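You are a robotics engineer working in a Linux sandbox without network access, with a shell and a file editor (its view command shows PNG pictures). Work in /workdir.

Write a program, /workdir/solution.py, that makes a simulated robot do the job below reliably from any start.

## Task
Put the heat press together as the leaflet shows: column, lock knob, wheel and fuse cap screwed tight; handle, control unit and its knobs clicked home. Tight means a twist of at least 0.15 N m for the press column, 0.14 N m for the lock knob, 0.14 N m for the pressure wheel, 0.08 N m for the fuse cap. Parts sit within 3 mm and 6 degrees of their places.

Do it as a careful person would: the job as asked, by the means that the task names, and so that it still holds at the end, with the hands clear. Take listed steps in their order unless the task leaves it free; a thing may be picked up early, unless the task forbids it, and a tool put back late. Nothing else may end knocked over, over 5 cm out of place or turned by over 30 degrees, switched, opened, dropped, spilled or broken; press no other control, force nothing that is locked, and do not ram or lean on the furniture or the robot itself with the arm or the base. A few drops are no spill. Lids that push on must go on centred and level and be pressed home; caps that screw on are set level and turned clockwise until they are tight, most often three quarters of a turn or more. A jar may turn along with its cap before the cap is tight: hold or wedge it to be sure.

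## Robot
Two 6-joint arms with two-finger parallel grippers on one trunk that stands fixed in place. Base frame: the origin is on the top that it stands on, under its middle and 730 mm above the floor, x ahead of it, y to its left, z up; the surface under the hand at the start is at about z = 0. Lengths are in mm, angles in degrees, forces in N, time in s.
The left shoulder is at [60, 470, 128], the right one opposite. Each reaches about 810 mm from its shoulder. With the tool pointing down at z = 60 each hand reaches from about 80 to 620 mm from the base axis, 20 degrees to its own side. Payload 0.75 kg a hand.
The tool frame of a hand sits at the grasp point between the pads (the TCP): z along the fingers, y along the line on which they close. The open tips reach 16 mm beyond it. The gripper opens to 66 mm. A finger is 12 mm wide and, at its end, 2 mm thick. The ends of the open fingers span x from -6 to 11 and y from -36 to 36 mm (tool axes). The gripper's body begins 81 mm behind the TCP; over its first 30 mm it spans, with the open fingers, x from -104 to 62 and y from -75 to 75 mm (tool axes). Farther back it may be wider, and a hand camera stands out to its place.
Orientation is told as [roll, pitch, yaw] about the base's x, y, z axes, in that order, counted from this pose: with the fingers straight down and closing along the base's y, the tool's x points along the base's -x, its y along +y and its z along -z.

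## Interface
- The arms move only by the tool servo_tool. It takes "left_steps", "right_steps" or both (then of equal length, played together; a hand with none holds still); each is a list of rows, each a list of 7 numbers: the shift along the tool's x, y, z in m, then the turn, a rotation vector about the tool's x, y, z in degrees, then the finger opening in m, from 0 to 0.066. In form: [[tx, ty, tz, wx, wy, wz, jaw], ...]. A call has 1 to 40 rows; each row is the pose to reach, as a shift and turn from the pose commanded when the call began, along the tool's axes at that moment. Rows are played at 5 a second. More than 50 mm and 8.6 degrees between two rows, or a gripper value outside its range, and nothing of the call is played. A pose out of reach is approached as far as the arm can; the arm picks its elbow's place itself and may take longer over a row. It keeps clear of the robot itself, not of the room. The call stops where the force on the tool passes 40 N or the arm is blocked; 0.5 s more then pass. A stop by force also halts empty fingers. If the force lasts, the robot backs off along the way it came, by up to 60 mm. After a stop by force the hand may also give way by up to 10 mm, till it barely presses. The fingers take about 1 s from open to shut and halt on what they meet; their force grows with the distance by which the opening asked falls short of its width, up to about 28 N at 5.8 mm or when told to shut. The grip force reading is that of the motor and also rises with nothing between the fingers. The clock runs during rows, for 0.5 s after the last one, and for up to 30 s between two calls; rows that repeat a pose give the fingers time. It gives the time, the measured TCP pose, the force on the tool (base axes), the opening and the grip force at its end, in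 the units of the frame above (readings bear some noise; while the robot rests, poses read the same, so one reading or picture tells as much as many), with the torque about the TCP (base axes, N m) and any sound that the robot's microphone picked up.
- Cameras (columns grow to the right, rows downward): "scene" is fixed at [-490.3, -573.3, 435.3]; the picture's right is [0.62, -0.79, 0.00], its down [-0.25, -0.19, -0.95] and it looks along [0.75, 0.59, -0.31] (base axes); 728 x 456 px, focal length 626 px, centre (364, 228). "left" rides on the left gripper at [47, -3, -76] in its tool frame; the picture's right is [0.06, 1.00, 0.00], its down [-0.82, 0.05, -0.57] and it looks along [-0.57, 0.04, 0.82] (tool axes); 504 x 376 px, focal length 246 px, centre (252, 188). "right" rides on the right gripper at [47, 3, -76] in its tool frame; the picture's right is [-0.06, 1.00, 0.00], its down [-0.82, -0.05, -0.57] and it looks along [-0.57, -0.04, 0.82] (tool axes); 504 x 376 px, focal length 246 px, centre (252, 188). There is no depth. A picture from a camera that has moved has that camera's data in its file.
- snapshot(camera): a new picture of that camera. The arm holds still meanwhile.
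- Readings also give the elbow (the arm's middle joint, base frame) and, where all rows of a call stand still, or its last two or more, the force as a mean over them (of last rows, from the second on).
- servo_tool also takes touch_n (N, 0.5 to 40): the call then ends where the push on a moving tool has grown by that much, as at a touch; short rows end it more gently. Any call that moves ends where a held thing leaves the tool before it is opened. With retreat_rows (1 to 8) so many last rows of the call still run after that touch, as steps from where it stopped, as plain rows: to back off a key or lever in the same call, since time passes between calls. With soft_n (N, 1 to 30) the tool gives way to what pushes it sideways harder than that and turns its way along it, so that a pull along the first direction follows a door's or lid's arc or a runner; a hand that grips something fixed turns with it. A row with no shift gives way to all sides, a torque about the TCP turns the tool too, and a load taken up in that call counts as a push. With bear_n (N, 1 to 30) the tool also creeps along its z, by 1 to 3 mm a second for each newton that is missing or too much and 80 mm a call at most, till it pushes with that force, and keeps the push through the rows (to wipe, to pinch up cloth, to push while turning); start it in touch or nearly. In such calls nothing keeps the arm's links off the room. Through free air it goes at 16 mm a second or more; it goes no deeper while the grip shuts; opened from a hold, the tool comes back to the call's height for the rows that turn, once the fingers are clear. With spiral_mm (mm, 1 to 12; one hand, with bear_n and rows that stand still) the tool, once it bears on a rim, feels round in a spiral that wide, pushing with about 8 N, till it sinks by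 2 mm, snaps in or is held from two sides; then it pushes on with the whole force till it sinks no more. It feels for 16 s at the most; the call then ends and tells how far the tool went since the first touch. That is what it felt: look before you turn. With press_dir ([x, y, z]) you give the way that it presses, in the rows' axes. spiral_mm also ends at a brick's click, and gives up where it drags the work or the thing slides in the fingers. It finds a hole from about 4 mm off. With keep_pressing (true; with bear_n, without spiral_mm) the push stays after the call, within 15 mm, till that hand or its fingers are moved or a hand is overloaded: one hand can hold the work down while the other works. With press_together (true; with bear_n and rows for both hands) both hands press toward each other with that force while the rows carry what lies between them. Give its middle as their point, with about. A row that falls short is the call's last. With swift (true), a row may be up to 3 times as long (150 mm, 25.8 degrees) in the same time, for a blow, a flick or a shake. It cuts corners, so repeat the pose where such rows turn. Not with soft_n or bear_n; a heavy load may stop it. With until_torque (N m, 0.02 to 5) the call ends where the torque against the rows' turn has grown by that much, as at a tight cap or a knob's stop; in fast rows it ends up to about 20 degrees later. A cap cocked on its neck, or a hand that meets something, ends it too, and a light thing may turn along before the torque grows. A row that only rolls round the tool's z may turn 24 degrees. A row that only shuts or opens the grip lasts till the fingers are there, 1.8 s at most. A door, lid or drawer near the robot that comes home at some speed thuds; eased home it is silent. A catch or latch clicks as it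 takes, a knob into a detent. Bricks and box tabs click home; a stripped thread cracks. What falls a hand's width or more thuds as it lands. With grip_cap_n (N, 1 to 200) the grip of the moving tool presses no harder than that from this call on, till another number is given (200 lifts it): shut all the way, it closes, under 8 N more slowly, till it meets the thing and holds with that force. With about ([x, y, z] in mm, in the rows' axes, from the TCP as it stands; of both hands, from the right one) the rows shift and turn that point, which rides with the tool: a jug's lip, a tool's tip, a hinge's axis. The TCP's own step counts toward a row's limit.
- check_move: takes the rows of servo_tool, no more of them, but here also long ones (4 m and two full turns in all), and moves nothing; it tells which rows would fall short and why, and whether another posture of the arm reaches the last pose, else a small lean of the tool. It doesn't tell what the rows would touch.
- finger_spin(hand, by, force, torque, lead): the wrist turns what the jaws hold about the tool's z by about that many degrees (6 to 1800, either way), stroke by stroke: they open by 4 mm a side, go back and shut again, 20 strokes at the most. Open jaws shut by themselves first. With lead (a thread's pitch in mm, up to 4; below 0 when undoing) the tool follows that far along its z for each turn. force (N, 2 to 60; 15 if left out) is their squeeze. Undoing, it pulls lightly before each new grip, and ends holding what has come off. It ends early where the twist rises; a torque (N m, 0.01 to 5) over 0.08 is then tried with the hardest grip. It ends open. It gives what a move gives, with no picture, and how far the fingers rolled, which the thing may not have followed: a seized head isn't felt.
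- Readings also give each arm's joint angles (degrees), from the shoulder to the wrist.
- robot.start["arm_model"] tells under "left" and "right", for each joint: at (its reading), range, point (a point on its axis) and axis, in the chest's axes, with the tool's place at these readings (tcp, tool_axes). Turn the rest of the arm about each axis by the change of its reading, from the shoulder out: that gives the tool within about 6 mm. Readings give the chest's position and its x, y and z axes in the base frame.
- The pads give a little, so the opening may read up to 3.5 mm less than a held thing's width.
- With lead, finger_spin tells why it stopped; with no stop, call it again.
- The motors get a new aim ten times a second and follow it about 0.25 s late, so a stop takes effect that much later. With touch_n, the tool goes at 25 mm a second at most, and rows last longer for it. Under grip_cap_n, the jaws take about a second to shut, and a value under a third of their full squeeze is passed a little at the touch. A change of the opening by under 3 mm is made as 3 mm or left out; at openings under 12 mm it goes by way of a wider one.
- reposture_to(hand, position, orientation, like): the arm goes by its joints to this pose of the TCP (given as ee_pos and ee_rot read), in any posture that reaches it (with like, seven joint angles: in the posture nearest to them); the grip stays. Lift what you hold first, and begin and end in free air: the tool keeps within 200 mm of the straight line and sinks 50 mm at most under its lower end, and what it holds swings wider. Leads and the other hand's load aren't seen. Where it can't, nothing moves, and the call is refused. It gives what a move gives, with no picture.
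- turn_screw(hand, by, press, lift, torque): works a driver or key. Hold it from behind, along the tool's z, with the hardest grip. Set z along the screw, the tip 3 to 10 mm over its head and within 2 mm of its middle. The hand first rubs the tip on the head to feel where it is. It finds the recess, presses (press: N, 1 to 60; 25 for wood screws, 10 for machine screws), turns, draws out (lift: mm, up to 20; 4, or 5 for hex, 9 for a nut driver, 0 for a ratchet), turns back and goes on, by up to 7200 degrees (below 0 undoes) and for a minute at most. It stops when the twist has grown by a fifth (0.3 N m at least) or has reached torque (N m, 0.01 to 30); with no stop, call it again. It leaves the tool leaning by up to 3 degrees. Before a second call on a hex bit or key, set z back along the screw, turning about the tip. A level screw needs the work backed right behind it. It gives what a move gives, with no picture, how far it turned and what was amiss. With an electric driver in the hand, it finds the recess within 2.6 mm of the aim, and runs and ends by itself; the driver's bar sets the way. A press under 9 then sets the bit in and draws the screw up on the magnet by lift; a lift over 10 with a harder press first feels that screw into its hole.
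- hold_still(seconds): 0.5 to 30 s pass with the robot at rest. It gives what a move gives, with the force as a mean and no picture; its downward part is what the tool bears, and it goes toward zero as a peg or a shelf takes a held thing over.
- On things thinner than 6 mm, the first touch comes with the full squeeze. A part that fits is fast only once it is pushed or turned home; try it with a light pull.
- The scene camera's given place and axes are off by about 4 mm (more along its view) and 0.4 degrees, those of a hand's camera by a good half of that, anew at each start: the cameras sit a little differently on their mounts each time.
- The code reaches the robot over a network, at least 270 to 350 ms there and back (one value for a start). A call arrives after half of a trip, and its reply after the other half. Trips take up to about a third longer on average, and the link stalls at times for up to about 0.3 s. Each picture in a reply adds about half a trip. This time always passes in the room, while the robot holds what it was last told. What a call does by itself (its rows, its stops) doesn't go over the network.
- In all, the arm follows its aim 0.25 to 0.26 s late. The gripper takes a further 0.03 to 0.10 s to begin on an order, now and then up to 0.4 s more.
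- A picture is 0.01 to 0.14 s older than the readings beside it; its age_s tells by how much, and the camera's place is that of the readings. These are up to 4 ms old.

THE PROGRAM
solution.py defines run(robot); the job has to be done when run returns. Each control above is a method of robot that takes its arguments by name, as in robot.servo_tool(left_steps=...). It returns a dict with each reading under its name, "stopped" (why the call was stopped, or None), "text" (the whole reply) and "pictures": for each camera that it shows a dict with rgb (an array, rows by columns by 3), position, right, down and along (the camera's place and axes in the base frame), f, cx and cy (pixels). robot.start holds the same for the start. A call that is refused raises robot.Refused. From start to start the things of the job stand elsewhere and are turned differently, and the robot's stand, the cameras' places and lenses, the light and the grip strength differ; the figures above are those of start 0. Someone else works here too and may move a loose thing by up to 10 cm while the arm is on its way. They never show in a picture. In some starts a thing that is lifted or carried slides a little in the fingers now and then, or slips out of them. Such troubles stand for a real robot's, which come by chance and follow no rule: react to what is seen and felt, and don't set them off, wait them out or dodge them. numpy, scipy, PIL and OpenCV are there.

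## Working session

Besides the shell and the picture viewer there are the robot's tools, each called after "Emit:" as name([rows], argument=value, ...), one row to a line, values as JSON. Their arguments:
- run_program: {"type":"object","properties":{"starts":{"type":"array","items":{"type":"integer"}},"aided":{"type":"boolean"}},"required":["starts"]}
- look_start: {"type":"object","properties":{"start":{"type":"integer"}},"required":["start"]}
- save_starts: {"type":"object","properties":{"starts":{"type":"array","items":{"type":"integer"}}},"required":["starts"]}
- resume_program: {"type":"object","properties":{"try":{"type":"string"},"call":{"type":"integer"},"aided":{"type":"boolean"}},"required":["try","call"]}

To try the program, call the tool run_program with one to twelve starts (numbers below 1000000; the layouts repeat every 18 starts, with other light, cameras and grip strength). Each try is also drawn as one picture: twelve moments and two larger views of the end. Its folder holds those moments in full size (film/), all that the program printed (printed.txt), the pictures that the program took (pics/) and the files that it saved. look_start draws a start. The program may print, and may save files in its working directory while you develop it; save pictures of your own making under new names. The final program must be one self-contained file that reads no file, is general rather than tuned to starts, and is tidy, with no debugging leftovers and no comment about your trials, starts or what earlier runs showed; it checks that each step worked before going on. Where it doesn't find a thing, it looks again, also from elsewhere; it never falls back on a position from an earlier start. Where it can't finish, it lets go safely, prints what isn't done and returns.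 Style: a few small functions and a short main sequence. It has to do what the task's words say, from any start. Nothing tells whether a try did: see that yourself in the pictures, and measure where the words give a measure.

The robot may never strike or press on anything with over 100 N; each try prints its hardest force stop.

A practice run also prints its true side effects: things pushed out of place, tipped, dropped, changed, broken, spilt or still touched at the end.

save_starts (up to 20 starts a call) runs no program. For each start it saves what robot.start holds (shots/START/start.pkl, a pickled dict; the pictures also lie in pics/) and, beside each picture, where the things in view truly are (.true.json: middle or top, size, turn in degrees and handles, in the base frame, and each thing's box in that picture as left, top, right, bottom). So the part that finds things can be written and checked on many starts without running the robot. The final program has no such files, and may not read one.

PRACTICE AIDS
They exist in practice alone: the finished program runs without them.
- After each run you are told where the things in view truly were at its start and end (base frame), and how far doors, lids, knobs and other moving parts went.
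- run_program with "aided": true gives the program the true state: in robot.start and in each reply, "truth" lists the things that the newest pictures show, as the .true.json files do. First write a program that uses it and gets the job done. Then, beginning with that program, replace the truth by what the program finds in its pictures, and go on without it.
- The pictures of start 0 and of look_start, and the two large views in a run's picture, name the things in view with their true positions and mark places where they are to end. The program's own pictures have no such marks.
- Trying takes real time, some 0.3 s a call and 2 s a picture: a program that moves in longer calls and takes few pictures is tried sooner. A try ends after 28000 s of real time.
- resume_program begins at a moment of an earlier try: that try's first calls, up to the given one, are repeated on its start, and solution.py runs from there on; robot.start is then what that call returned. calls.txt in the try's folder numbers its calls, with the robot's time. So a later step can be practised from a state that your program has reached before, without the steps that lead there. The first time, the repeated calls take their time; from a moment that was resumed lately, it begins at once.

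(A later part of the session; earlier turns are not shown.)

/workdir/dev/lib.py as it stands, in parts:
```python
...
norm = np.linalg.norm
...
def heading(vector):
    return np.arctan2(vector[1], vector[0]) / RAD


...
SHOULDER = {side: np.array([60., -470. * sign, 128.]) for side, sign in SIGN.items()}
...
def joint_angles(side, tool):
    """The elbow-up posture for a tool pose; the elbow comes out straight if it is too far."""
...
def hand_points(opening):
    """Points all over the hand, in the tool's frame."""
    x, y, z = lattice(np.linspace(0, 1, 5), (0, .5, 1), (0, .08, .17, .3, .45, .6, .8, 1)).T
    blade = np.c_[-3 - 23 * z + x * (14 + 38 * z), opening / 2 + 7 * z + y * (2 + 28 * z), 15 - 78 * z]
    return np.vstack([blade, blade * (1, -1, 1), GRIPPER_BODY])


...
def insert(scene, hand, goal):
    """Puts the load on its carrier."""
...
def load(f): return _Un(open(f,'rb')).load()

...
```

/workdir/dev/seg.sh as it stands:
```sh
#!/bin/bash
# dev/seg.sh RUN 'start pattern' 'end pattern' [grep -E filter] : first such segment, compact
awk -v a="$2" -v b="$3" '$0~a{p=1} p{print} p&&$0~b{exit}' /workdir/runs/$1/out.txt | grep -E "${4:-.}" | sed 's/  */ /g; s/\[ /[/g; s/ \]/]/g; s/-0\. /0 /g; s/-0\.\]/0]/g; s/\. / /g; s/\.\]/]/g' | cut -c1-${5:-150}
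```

```bash
cd /workdir && cat > /tmp/self.py <<'E'
import sys; sys.path.insert(0,'/workdir/dev')
from lib import *
import pickle,re
L=pickle.load(open('runs/035_start18/self.pkl','rb'))
D=[]
for k,(T,t) in enumerate(L):
    m=re.search(r"row (\d+): the arm would meet the robot's body; short by ([\d.]+)",t)
    if 'fall short' in t and not m: continue
    i=int(m[1])-1 if m else len(T)
    D.append((k%50>=35,T,i))
def desc(T):
    d=T[:3,3]-SHOULDER['left']; q=joint_angles('left',T); j=heading(d)
    sp=(heading(T[:3,1])-90-j+180)%360-180; lean=np.degrees(np.arcsin(-T[2,0]))
    return -j,norm(d[:2]),T[2,3],sp,lean
if __name__=='__main__':
  for mast in (0,1):
    A=np.array([(*desc(T[min(i,len(T)-1)]),i<len(T)) for m,T,i in D if m==mast]); A=A[np.abs(A[:,4])<.1]
    for z in (10,30,60,100,150,220):
        a=A[np.abs(A[:,2]-z)<1]; a=a[np.argsort(np.abs(a[:,3]) if not mast else a[:,1])]
        print(z,' '.join(('%.0f:%.0f'%(r[3],r[1]) if not mast else '%.0f/%.0f:%.0f'%(r[1],r[3],r[0]))+('' if r[5] else '+') for r in a[::1+len(a)//16]))
E
python3 /tmp/self.py
```

```text
10 2:156 10:156 19:156 25:156 33:164 -56:172 61:172 -74:180 -82:180 -90:180 118:180 144:156 -153:156 158:156
30 4:124 29:156 55:172 -66:156 86:172 -100:164 110:172 -114:172 -122:164 -130:156 -140:148 -154:140 159:148
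60 22:132 33:148 50:156 -55:156 71:164 81:156 89:156 112:164 119:156 129:156 -142:148 150:148
100 1:116 19:124 32:124 45:140 -60:132 -79:132 90:140 96:148 112:132 -118:132 -143:116 -149:124 165:116
150 1:44 -5:36 14:52 -21:44 -30:44 -52:52 79:60 96:60 -115:52 -124:52 157:36
220 -6:28+ -24:28+ 32:28+ -40:28+ -50:28+ 77:28+ -93:28+ -104:28+ -118:28+ -132:28+ -140:28+ 154:28+ -156:28+
10 303/18:98+ 323/121:98+ 357/95:98+ 375/64:91 399/70:88 414/51:86 427/101:88 451/-99:84 477/150:85 483/96:88 511/-68:86 523/120:86 540/-105:91 559/59:94
30 298/25:98+ 346/-11:96 374/-19:91 374/2:96 386/46:91 416/-7:88 437/116:90 439/-59:85 451/-119:88 480/86:90 497/-133:88 508/94:90 546/23:94
60 281/35:98+ 315/116:98+ 333/-74:98+ 347/-34:98+ 372/40:98+ 391/-160:98+ 412/121:94 418/18:90 442/155:88 514/147:90 519/149:90 548/1:97
100 280/95:98+ 284/-131:98+ 292/-73:98+ 379/35:98+ 397/160:98+ 405/133:98+ 407/-55:88 427/-149:91 443/-44:92 461/12:90 462/20:90 479/127:91 485/-8:90 497/-8:90 543/149:94
150 284/123:98+ 315/-40:98+ 318/49:98+ 376/72:98+ 403/58:97 442/-124:94 467/105:94 486/-95:90 502/-41:92 547/20:98
220 303/-16:98+ 306/40:98+ 347/40:98+ 361/-77:98+ 378/51:98+ 442/-159:96 454/141:98+ 516/-35:96 525/-153:98+
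```

```bash
cd /workdir && cat > /tmp/self2.py <<'E'
import sys; sys.path.insert(0,'/tmp')
from self import *
from scipy.optimize import least_squares
S=SHOULDER['left']*(1,1,0)
for mast in (0,1):
    B=np.array([(T[i]+T[i-1])/2 for m,T,i in D if m==mast and 0<i<len(T)]); F=np.concatenate([T[:i][::-2][:8] for m,T,i in D if m==mast])
    def gap(p,T):
        lo,hi=np.array([p[0],p[1],-500]),np.array([p[2],p[3],p[4]])
        pts=np.array([(p[5],p[6],p[7]),(p[5],-p[6],p[7]),(p[9],0,p[10]),(p[12],0,p[13]),(0,0,0)]); r=np.array([p[8],p[8],p[11],p[14],p[15]])
        W=np.einsum('nij,kj->nki',T[:,:3,:3],pts)+T[:,None,:3,3]-S*(1-mast)
        d=np.maximum(lo-W,W-hi); return (norm(np.maximum(d,0),axis=2)+np.minimum(d.max(2),0)-r).min(1)
    best=None; rng=np.random.default_rng(0)
    p0=np.array([-70,-70,70,70,100, 0,50,-95,35, 30,-90,35, -50,-90,35, 20.])
    for k in range(25):
        r=least_squares(lambda p:np.r_[gap(p,B),np.minimum(gap(p,F),0),(p-p0)*.03],p0+rng.normal(0,20,16),loss='soft_l1',f_scale=4)
        if best is None or r.cost<best.cost: best=r
    g=gap(best.x,B); print(best.x.round(),len(B),g.std(),np.percentile(g,[0,2,50,98,100]))
E
python3 /tmp/self2.py
```

```text
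[ -11.  -15.   20.   36.   59.    3.   35.  -49.  124.   57. -122.   83.  -97. -145.  109.   97.] 327 6.895919638604861 [-19.7  -11.84   1.19  17.63  28.7 ]
[  34. -118.   87.  110.  351.  -16.   62. -110.  -21.   17. -320.  -21.   -9. -121.  -19.  -20.] 107 8.311875842642163 [-7.14 -6.27  4.28 24.47 32.44]
```

```bash
cd /workdir && cat > /tmp/self3.py <<'E'
import sys; sys.path.insert(0,'/tmp')
from self import *
from scipy.optimize import least_squares
S=SHOULDER['left']*(1,1,0); pts=hand_points(66)
for mast in (0,1):
  B=np.array([(T[i]+T[i-1])/2 for m,T,i in D if m==mast and 0<i<len(T)])
  for nm,P_ in (('all',pts),('nomount',pts[pts[:,0]>-39])):
    W=np.einsum('nij,kj->nki',B[:,:3,:3],P_)+B[:,None,:3,3]-S*(1-mast)
    def gap(p):
        d=np.stack([norm(W[...,:2]-p[2:4],axis=2)-p[0],W[...,2]-p[1]],-1); return (norm(np.maximum(d,0),axis=2)+np.minimum(d.max(2),0)).min(1)-p[4]
    r=least_squares(gap,[90,130,0,0,5],loss='soft_l1',f_scale=4,bounds=([0,0,-200,-200,0],[300,700,200,200,200])); g=gap(r.x); print(mast,nm,r.x.round(),g.std(),np.percentile(g,[0,2,50,98,100]))
    if nm=='nomount':
        for i in np.argsort(g)[[0,1,2,-3,-2,-1]]: print('   ',g[i].round(),np.round(desc(B[i])))
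E
python3 /tmp/self3.py
```

```text
0 all [ 83. 134.  11.  -5.   0.] 11.669917079165794 [-43.85 -34.17   0.44  18.52  25.83]
0 nomount [ 90. 134.   6.  -1.   0.] 9.966130002790772 [-36.83 -27.07   0.52  18.44  48.69]
    -37.0 [ 77. 160.  60.  -5.  31.]
    -34.0 [ 90. 128.  30.   4.   0.]
    -33.0 [ 62. 152.  60.  -8.  26.]
    22.0 [ 80. 160.  10. 158.   0.]
    23.0 [ 56. 168.  10. 162.  -3.]
    49.0 [   9.  240.   10. -152.  -20.]
1 all [  5. 464.  42.   4.   0.] 5.385851486176391 [-3.96 -3.49 -0.61 19.08 25.78]
1 nomount [ 59. 201. -44.  -1.   1.] 22.29346854457781 [-37.01 -31.53  -1.37  46.69  62.94]
    -37.0 [  84.  458.  100. -129.  -45.]
    -35.0 [ 84. 379.  60. 131.  41.]
    -32.0 [ 92. 377.  60. 145.  21.]
    47.0 [ 84. 386. 100. -70. -12.]
    62.0 [  84.  515.   10. -119.    0.]
    63.0 [ 83. 451.  10. -99.   0.]
```

```bash
cd /workdir; dev/seg.sh 034_start25 'locate lower platen.*' 'xxx' '^ 2[0-9][0-9] (see|load)|#### lower|at grasp|peck|dipped|SLID|width' 125 | awk '/#### lower/{p=1} p' | head -24; python3 dev/mont.py $(ls runs/034_start25/o/02*platen* | sed -n '3,6p') -c 2
```

```text
##### lower platen left cost 436 lean 0 True
 278 see lower platen q0.91 n328 d[1.6 -0.6 0 0 0 0] err [-0.2 -5.3 0.4] tilt 0/0.0
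 283 see lower platen q0.93 n366 d[0.7 -0.4 0.2 0 0.3 0] err [-0.2 -5.1 0.4] tilt 0/0.1
 at grasp [1.35 0.98 0.27 0.39 0.85 0.52]
 width 55.9
 286 load lower platen q0.94 n340 d[-0.1 0 0.1 0.4 -0.7 0.3] err [-0.1 -3.9 1.2] tilt 0/0.8
 288 load lower platen q0.91 n340 d[-0.1 0 0.1 -0.1 0.3 0.1] err [-3.1 -8.6 1.2] tilt 1/0.5
 288 see base q0.98 n48 d[0.5 1.5 -0.5 0 0 0] err [0.5 -5.4 -0.9] tilt 0/0.1
 299 load lower platen q0.75 n320 d[-1.5 -0.1 0 0.7 7 -0.4] err [-3 -7.4 1.5] tilt 9/7.2
 dipped to 10.6/2.5 [-0.19 -0.78 6.18]
 peck 0 stuck at 10.5 [-0.19 -0.76 6.19] [-2.3 3.2 12.8]
 dipped to 10.5/4.5 [2.2 0.69 9.54]
 peck 1 stuck at 10.5 [1.76 0.31 9.54] [-1.3 1.6 11.4]
 dipped to 10.4/4.5 [2.25 0.13 9.8]
 peck 2 stuck at 10.4 [2.33 1 9.8] [-4.1 6.1 9.2]
 dipped to 10.8/4.4 [2.16 -1.15 10.53]
 peck 3 stuck at 10.8 [2.79 -1.95 10.53] [-7.8 10.1 7.8]
 SLID 0.14423076923076922 0.9345454545454546
 dipped to 12.6/4.8 [1.49 -0.47 6.93]
 peck 4 stuck at 12.6 [0.31 -0.24 6.93] [-5.5 9.5 5.8]
 dipped to 9.9/6.6 [3.5 0.4 9.72]
 peck 5 stuck at 9.9 [4.63 1.14 9.73] [-4.9 8.6 8]
 dipped to 10.6/3.9 [2.37 0.84 9.61]
 peck 6 stuck at 10.6 [1.99 -0.55 9.61] [-6.3 9.4 9.6]
```

View /workdir/view/m.png

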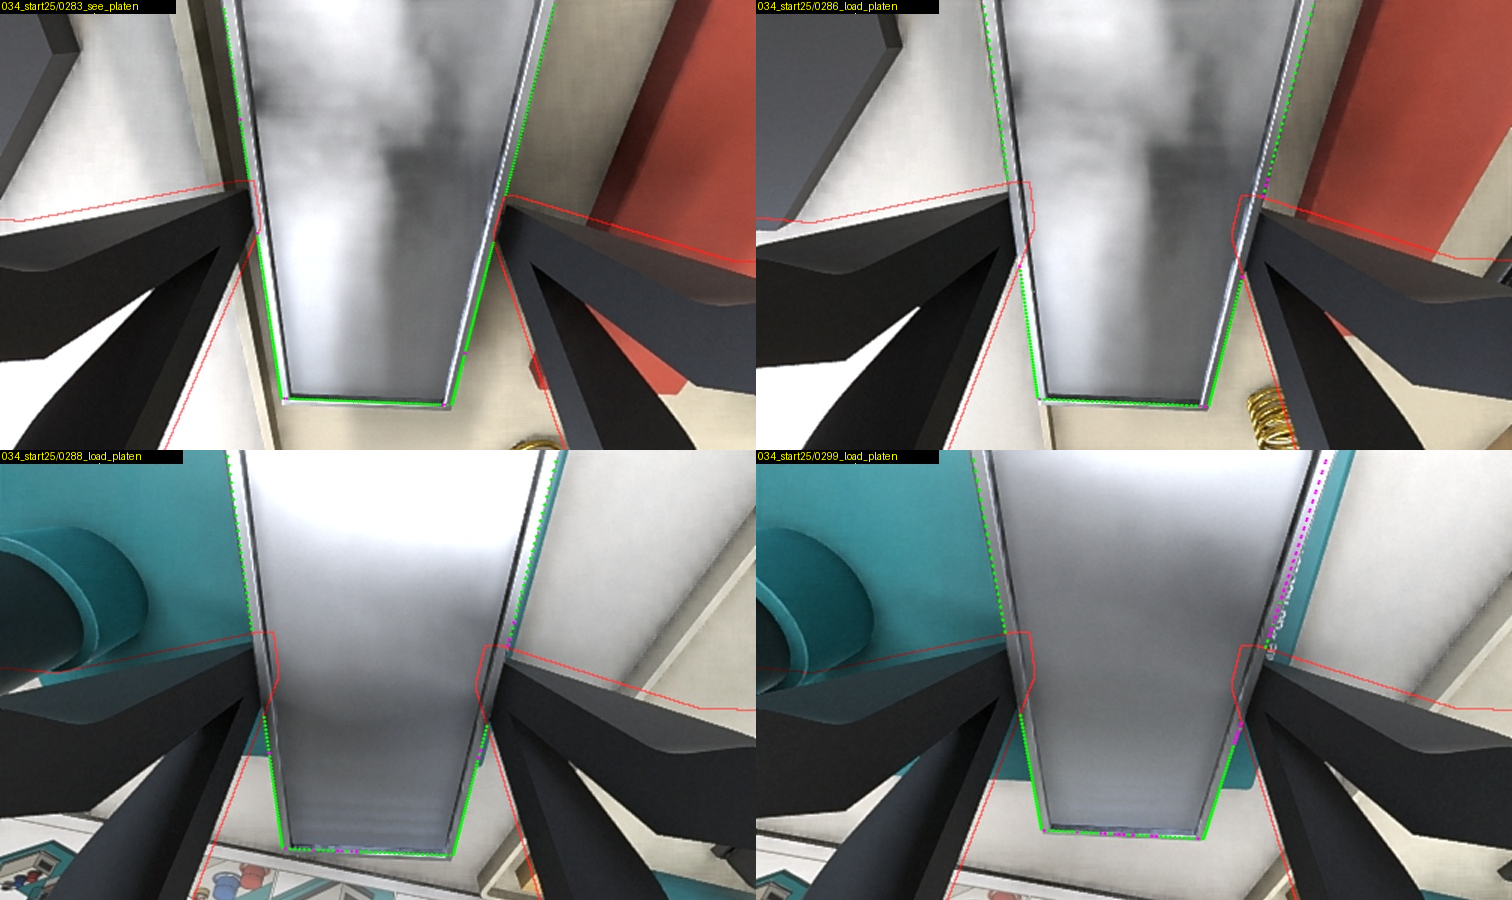

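```bash
cd /workdir && wc -l src/* && ls dev runs | head -120
```

```text
  125 src/a_geom.py
   63 src/b_shape.py
  110 src/c_parts.py
  211 src/d_fit.py
  222 src/e_hand.py
  114 src/f_scene.py
  263 src/g_plan.py
  231 src/h_work.py
  225 src/i_find.py
   95 src/j_main.py
 1659 total
dev:
G.pkl
aid.py
an.py
an2.py
an3.py
at.sh
basefit.py
bundle.py
det.py
det0.py
dimfit.py
e1.py
e10.py
e11.py
e12.py
e13.py
e14.py
e2.py
e3.py
e4.py
e5.py
e6.py
e7.py
e8.py
e9.py
ed.py
ex.py
fingerfit.py
hooks.py
kin.py
lib.py
lib_old.py
misses.py
mk.sh
models.py
mont.py
off.py
pecks.py
plantab.py
plays.py
plot.py
pnp.pkl
pnp.py
rect.py
seg.sh
show.py
sum.sh
truth.py
vis.py

runs:
002_start1
003_start0
004_start2
005_start13
006_start12
006_start2
007_start8
008_start13
008_start2
008_start8
009_start8
010_start8
011_start6
012_start6
013_start6
014_start6
015_start6
016_start6
017_start6
018_start6
019_start6
020_start6
021_start6
022_start6
023_start6
024_start6
025_start6
026_start6
027_start6
028_start2
028_start6
029_start2
030_start0
030_start4
030_start8
031_start1
031_start14
031_start17
031_start2
032_start10
032_start19
032_start20
032_start32
032_start35
032_start4
033_start19
033_start35
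034_start18
034_start19
034_start21
034_start23
034_start25
034_start26
034_start29
034_start35
035_start18
```

```bash
cd /workdir && cat src/a_geom.py src/b_shape.py src/c_parts.py
```

```text
"""Puts the heat press together in the order of its leaflet.

Lengths are in mm and angles in degrees; a pose is a 4 x 4 matrix. Every part is found in the
hand cameras' pictures by fitting its outline, and the same fits correct the arms' readings.
"""
from contextlib import suppress
from dataclasses import dataclass, field
from itertools import groupby, islice, product

import cv2
import numpy as np
from scipy.spatial.transform import Rotation

# ---------------------------------------------------------------- poses

RAD = np.pi / 180
UP = np.array([0., 0., 1.])
norm = np.linalg.norm


def rotation(vector):
    return cv2.Rodrigues(np.asarray(vector, float) * RAD)[0]


def rotation_vector(matrix):
    return Rotation.from_matrix(matrix[:3, :3]).as_rotvec(degrees=True)


def pose(place=(0, 0, 0), axes=np.eye(3)):
    result = np.eye(4)
    result[:3, :3], result[:3, 3] = axes, place
    return result


def shift(x=0., y=0., z=0.):
    return pose((x, y, z))


def turn(x=0., y=0., z=0.):
    return pose(axes=rotation((x, y, z)))


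def inverse(frame):
    return pose(-frame[:3, :3].T @ frame[:3, 3], frame[:3, :3].T)


def apply(frame, points):
    return np.asarray(points) @ frame[:3, :3].T + frame[:3, 3]


def from_twist(twist):
    return pose(twist[:3], rotation(twist[3:]))


def to_twist(frame):
    return np.r_[frame[:3, 3], rotation_vector(frame)]


def unit(vectors):
    return vectors / (norm(vectors, axis=-1, keepdims=True) + 1e-12)


def heading(vector):
    return np.arctan2(vector[1], vector[0]) / RAD


def angle_between(a, b):
    return np.arccos(np.clip(unit(a) @ unit(b), -1, 1)) / RAD


def spread(sigmas, frame=np.eye(4)):
    """Covariance of a twist of the frame, from deviations along and about the outer axes."""
    axes = np.kron(np.eye(2), frame[:3, :3])
    return axes.T @ np.diag(np.square(sigmas, dtype=float)) @ axes


# ---------------------------------------------------------------- kinematics

UPPER_ARM, UPPER_ARM_BEND, FOREARM, WRIST_TO_TCP = 305.85, 11.23, 300., 199.8
# The joints are kept off their stops, the straight elbow and the straight wrist.
JOINT_RANGE = np.array([[-170, -100, 20, -120, 8, -173], [170, 68, 176, 120, 125, 173]])
SIGN = {"left": -1, "right": 1}
SHOULDER = {side: np.array([60., -470. * sign, 128.]) for side, sign in SIGN.items()}
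TOOL_DOWN = turn(y=180)


def joint_frames(side, q):
    """The frames behind the six joints, and the tool's."""
    sign = SIGN[side]
    waist = pose(SHOULDER[side]) @ turn(z=sign * q[0])
    upper = waist @ turn(y=q[1] + UPPER_ARM_BEND)
    fore = upper @ shift(z=UPPER_ARM) @ turn(y=q[2] - UPPER_ARM_BEND)
    roll = fore @ shift(z=FOREARM) @ turn(z=sign * q[3])
    pitch = roll @ turn(y=q[4])
    spin = pitch @ turn(z=sign * q[5])
    return np.array([waist, upper, fore, roll, pitch, spin, spin @ shift(z=WRIST_TO_TCP)])


def joint_angles(side, tool):
    """The elbow-up posture for a tool pose; the elbow comes out straight if it is too far."""
    wrist = tool[:3, 3] - WRIST_TO_TCP * tool[:3, 2] - SHOULDER[side]
    span = norm(wrist)
    lean = np.arctan2(np.hypot(*wrist[:2]), wrist[2]) / RAD
    lift, drop = (np.arccos(min((a * a + span * span - b * b) / (2 * a * span), 1)) / RAD
                  for a, b in ((UPPER_ARM, FOREARM), (FOREARM, UPPER_ARM)))
    m = (rotation(UP * heading(wrist)) @ rotation((0, lean + drop, 0))).T @ tool[:3, :3]
    sign = SIGN[side]
    return np.array([sign * heading(wrist), lean - lift - UPPER_ARM_BEND,
                     lift + drop + UPPER_ARM_BEND, sign * heading(m[:, 2]),
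                     np.arccos(min(m[2, 2], 1)) / RAD, sign * heading((-m[2, 0], m[2, 1]))])


def within_range(q, margin=0):
    return bool(np.all(q > JOINT_RANGE[0] + margin) and np.all(q < JOINT_RANGE[1] - margin))


def comfortable(q):
    return within_range(q, np.array([7, 5, 15, 7, 7, 7]))


def read_pose(reply, side):
    axes = Rotation.from_euler("xyz", reply[side + "_ee_rot"], degrees=True).as_matrix()
    return pose(reply[side + "_ee_pos"], axes) @ TOOL_DOWN


# ---------------------------------------------------------------- shapes

COLOURS = {"pale": (190, 190, 190), "teal": (50, 135, 142), "black": (50, 50, 53),
           "hole": (20, 35, 38), "red": (190, 68, 60), "blue": (55, 92, 180),
           "orange": (225, 135, 55), "gold": (160, 130, 45), "wood": (185, 148, 100),
           "yellow": (225, 185, 70), "metal": (170, 170, 175), "white": (215, 212, 205),
           "mirror": (np.nan,) * 3}
CIRCLE = 1.005 * np.array([(np.cos(a), np.sin(a)) for a in np.arange(24) * np.pi / 12]) / 2
SQUARE = np.array([(1, 1), (-1, 1), (-1, -1), (1, -1)]) / 2


@dataclass(eq=False)
class Solid:
    """A convex solid between a lower and an upper outline."""
    colour: str
    lower: np.ndarray
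    upper: np.ndarray

    def __post_init__(self):
        lower, upper, count = self.lower, self.upper, len(self.lower)
        next_lower, next_upper = np.roll(lower, -1, 0), np.roll(upper, -1, 0)
        sides = unit(np.cross(next_lower - lower, upper - lower))
        self.normals = np.vstack([sides, UP, -UP])
        self.offsets = np.r_[(sides * lower).sum(1), upper[0, 2], -lower[0, 2]]
        self.corners = np.vstack([lower, upper])
        self.centre = self.corners.mean(0)
        self.radius = norm(self.corners - self.centre, axis=1).max()
        up, sharp = np.tile(UP, (count, 1)), np.ones(count)
        # An edge is its two ends, the normals of its two faces and whether it is a crease.
        self.edges = np.c_[upper, next_upper, sides, up, sharp]
        if upper[0, 2] - lower[0, 2] > .5:
            self.edges = np.vstack([
                self.edges, np.c_[lower, next_lower, sides, -up, sharp],
                np.c_[lower, upper, sides, np.roll(sides, 1, 0), sharp * (count == 4)]])


def prism(colour, outline, z0, z1, at=(0, 0), top=None):
    rings = (outline, z0), (outline if top is None else top, z1)
    return Solid(colour, *(np.c_[np.add(ring, at), np.full(len(ring), z)] for ring, z in rings))


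def box(colour, length, width, z0, z1, at=(0, 0)):
    return prism(colour, SQUARE * (length, width), z0, z1, at)


def drum(colour, diameter, z0, z1, at=(0, 0), top=None):
    return prism(colour, CIRCLE * diameter, z0, z1, at, CIRCLE * (top or diameter))


def rim(colour, length, width, wall, z0, z1, at=(0, 0)):
    x, y = at
    return [solid for k in (-.5, .5) for solid in (
        box(colour, wall, width, z0, z1, (x + k * (length - wall), y)),
        box(colour, length, wall, z0, z1, (x, y + k * (width - wall))))]


def finger(side, opening):
    def outline(x0, x1, y0, y1):
        return (np.array([(x1, y1), (x0, y1), (x0, y0), (x1, y0)]) * (1, side))[::side]
    return prism("black", outline(-14.4, 17.4, 3.87, 19.2), -25, 14.25, (0, side * opening / 2),
                 top=outline(-.3, 9.7, -.06, 1.46))


# ---------------------------------------------------------------- the kit

@dataclass(eq=False)
class Part:
    """A part stands on z = 0 of its own frame and is gripped across its y."""
    name: str
    shape: list
    carrier: "Part" = None      # the part that gives it its place
    seat: np.ndarray = None     # that place, in the carrier's frame
    entry: float = 0.           # how far above the seat it meets the carrier
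    rest: float = 0.            # how far above the seat it is first let go
    width: float = 0.           # between the fingers
    hold: float = 0.            # height of the grip
    weight: float = 0.          # N
    squeeze: float = 200.       # N that the grip may have
    turns: int = 24             # in how many ways round its z it looks the same
    reversible: bool = False    # whether it is the same end for end
    pitch: float = 0.           # of its thread
    twist: float = 0.           # N m that make it tight
    pressed: bool = False
    stand: tuple = ()           # the wooden block that it comes in

    def __post_init__(self):
        self.corners = np.vstack([solid.corners for solid in self.shape])
        self.size = np.ptp(self.corners, axis=0)
        self.top = UP * self.corners[:, 2].max()
        edges = np.vstack([solid.edges for solid in self.shape])
        points = np.linspace(edges[:, :3], edges[:, 3:6], 30).reshape(-1, 3)
        self.cloud = points[np.unique(points // 6, axis=0, return_index=True)[1]]
        self.bearers = [self.carrier, *self.carrier.bearers] if self.carrier else []
        self.opening = min(self.width + 10, 66)
        self.spins = [turn(z=360 * k / self.turns) for k in range(self.turns)]
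        self.spins += [pose(self.top) @ turn(y=180) @ spin for spin in self.spins if self.reversible]


def dial(colour, x):
    return [drum(colour, 30.9, 46.6, 46.65, (x, 0)), drum("white", 25.1, 46.6, 46.7, (x, 0)),
            drum("metal", 5.9, 46.6, 56.5, (x, 0))]


ARM_OUTLINE = np.array([(75, 14.2), (66, 20), (-66, 20), (-75, 14.2)])
ARROW = np.array([(46.7, 0), (32.4, 8.2), (32.4, -8.2)])
BOSS, POST, SOCKET = (-40, 65), (-40, -45), (78.6, -10)
ARM_HOLE = np.array([55., 0, 0])        # for the column
COLUMN_SHOULDER = 27.       # how far above its seat the press arm meets the column's full width

BASE = Part("base", [
    box("teal", 239.1, 209.2, 6.5, 12.4), drum("teal", 41.8, 12.4, 44.4, BOSS),
    drum("hole", 14.7, 44.4, 44.45, BOSS), box("teal", 69.2, 39.3, 12.4, 42.5, POST),
    box("metal", 49, 22.4, 42.5, 48.2, POST), *rim("black", 63.2, 117.5, 3, 12.4, 20, SOCKET)],
    turns=1)
COLUMN = Part("press column", [
    drum("metal", 14, 0, 12), drum("metal", 23.7, 12, 114), drum("metal", 23.7, 114, 118, top=8),
    drum("metal", 7.8, 118, 131.2)],
    BASE, shift(*BOSS, 33.4), entry=11, rest=8, width=24, hold=100, weight=2, pitch=2, twist=.15,
    stand=(box("wood", 40.3, 40.3, -2, 11.8),))
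TUBE = Part("spacer tube", [drum("black", 34.9, .5, 78.5), drum("hole", 24.7, 78.5, 78.55)],
            COLUMN, shift(z=11.6), entry=119, width=35, hold=62, weight=.7, reversible=True)
PLATEN = Part("lower platen", [box("mirror", 119.2, 55.5, .5, 18.45), box("metal", 119.2, 55.5, 18.45, 18.5)],
              BASE, shift(*POST, 40.3), entry=8.5, width=56, hold=12, weight=2, turns=2)
PAD = Part("silicone pad", [box("red", 112.9, 48.9, .7, 10.8)],
           BASE, shift(*POST, 56), entry=3.5, width=49, hold=12, weight=.5, squeeze=8, turns=2)
HEAD = Part("heater head", [
    box("black", 114, 53.9, .7, 4), box("black", 111.7, 50.2, 4, 29), box("metal", 12, 12, 29, 82),
    drum("metal", 7, 82, 96.7), prism("yellow", ARROW, 29, 29.05), prism("yellow", -ARROW, 29, 29.05)],
    BASE, shift(*POST, 68), entry=8, width=12, hold=66, weight=2, turns=2)
SPRING = Part("coil spring", [drum("gold", 23.9, .7, 23)],
              HEAD, shift(z=30), entry=67, width=24, hold=14, reversible=True)
ARM = Part("press arm", [
    prism("teal", np.vstack([ARM_OUTLINE, -ARM_OUTLINE]), .5, 26), drum("hole", 10.1, 26, 26.05),
    drum("hole", 24.3, 26, 26.05, (55, 0)), box("hole", 12.4, 12.4, 26, 26.05, (-55, 0))],
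    BASE, shift(-40, 10, 124) @ turn(z=90), entry=41, width=40, hold=14, weight=2, turns=1)
WHEEL = Part("pressure wheel", [drum("orange", 18, 0, 7), drum("orange", 45.2, 7, 20.8)],
             ARM, shift(-55, 0, 26), entry=15, rest=5, width=46, hold=15, pitch=1.25, twist=.14)
LOCK = Part("lock knob", [drum("black", 18, 0, 7), drum("black", 31.3, 7, 21.2)],
            ARM, shift(55, 0, 26.5), entry=15, rest=7.5, width=32, hold=15, pitch=1.25, twist=.14)
ROD = Part("handle rod", [drum("metal", 9.8, 0, 84.5)],
           ARM, shift(z=8), entry=18, rest=1, width=10, hold=66, pressed=True, reversible=True,
           stand=(box("wood", 30.2, 30.2, 0, 20.4),))
GRIP = Part("handle grip", [
    drum("black", 23.5, 0, 20), drum("black", 23.5, 20, 40, top=26.6),
    drum("black", 26.6, 40, 45.6, top=19), drum("hole", 10.5, -.05, 0)],
    ROD, shift(z=65), entry=20, rest=1, width=24, hold=17, pressed=True)
UNIT = Part("control unit", [
    box("white", 110.4, 56.3, .5, 46.6), *dial("red", -36), *dial("blue", 2),
    drum("gold", 13.4, 46.6, 52, (38.1, 0)), drum("hole", 7.8, 52, 52.05, (38.1, 0))],
    BASE, shift(*SOCKET, 13) @ turn(z=90), entry=7.5, rest=1, width=56, hold=32, weight=1.5,
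    turns=1, pressed=True)
FUSE = Part("fuse", [drum("metal", 6, 0, 32)],
            UNIT, shift(38.1, 0, 22), entry=30, rest=24.5, width=6, hold=28, pressed=True,
            reversible=True, stand=(box("wood", 24.2, 24.2, 0, 12.4),))
TIME_KNOB = Part("time knob", [drum("blue", 21.5, .6, 15.4)],
                 UNIT, shift(2, 0, 47), entry=10, rest=1, width=22, hold=11, pressed=True)
HEAT_KNOB = Part("heat knob", [drum("red", 21.5, .6, 15.4)],
                 UNIT, shift(-36, 0, 47), entry=10, rest=1, width=22, hold=11, pressed=True)
CAP = Part("fuse cap", [drum("black", 20.4, .6, 13.4)],
           UNIT, shift(38.1, 0, 47), entry=8, rest=2, width=21, hold=10.5, pitch=1.25, twist=.08)
LEAFLET_ORDER = [COLUMN, TUBE, PLATEN, PAD, HEAD, SPRING, ARM, WHEEL, LOCK, ROD, GRIP, UNIT, FUSE,
                 TIME_KNOB, HEAT_KNOB, CAP]
TRAYS = [Part("tray", [box("pale", 320, 260, 0, 5), *rim("white", 320, 260, 4, 5, 22)], turns=2)
         for _ in range(2)]
PARTS = [BASE, *LEAFLET_ORDER, *TRAYS]

# What the hands keep away from: the wall and the robot's own feet, and the leaflet behind the base.
ROOM = [box("pale", 1200, 100, 0, 900, (300, -675)), drum("black", 110, 0, 700)] + [
    drum("black", diameter, 0, height, at[:2])
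    for at in SHOULDER.values() for diameter, height in ((220, 30), (130, 150))]
LEAFLET = [box("pale", 24, 500, 0, 34 * (k + 1), (531 + 24 * k, 0)) for k in range(8)]
```

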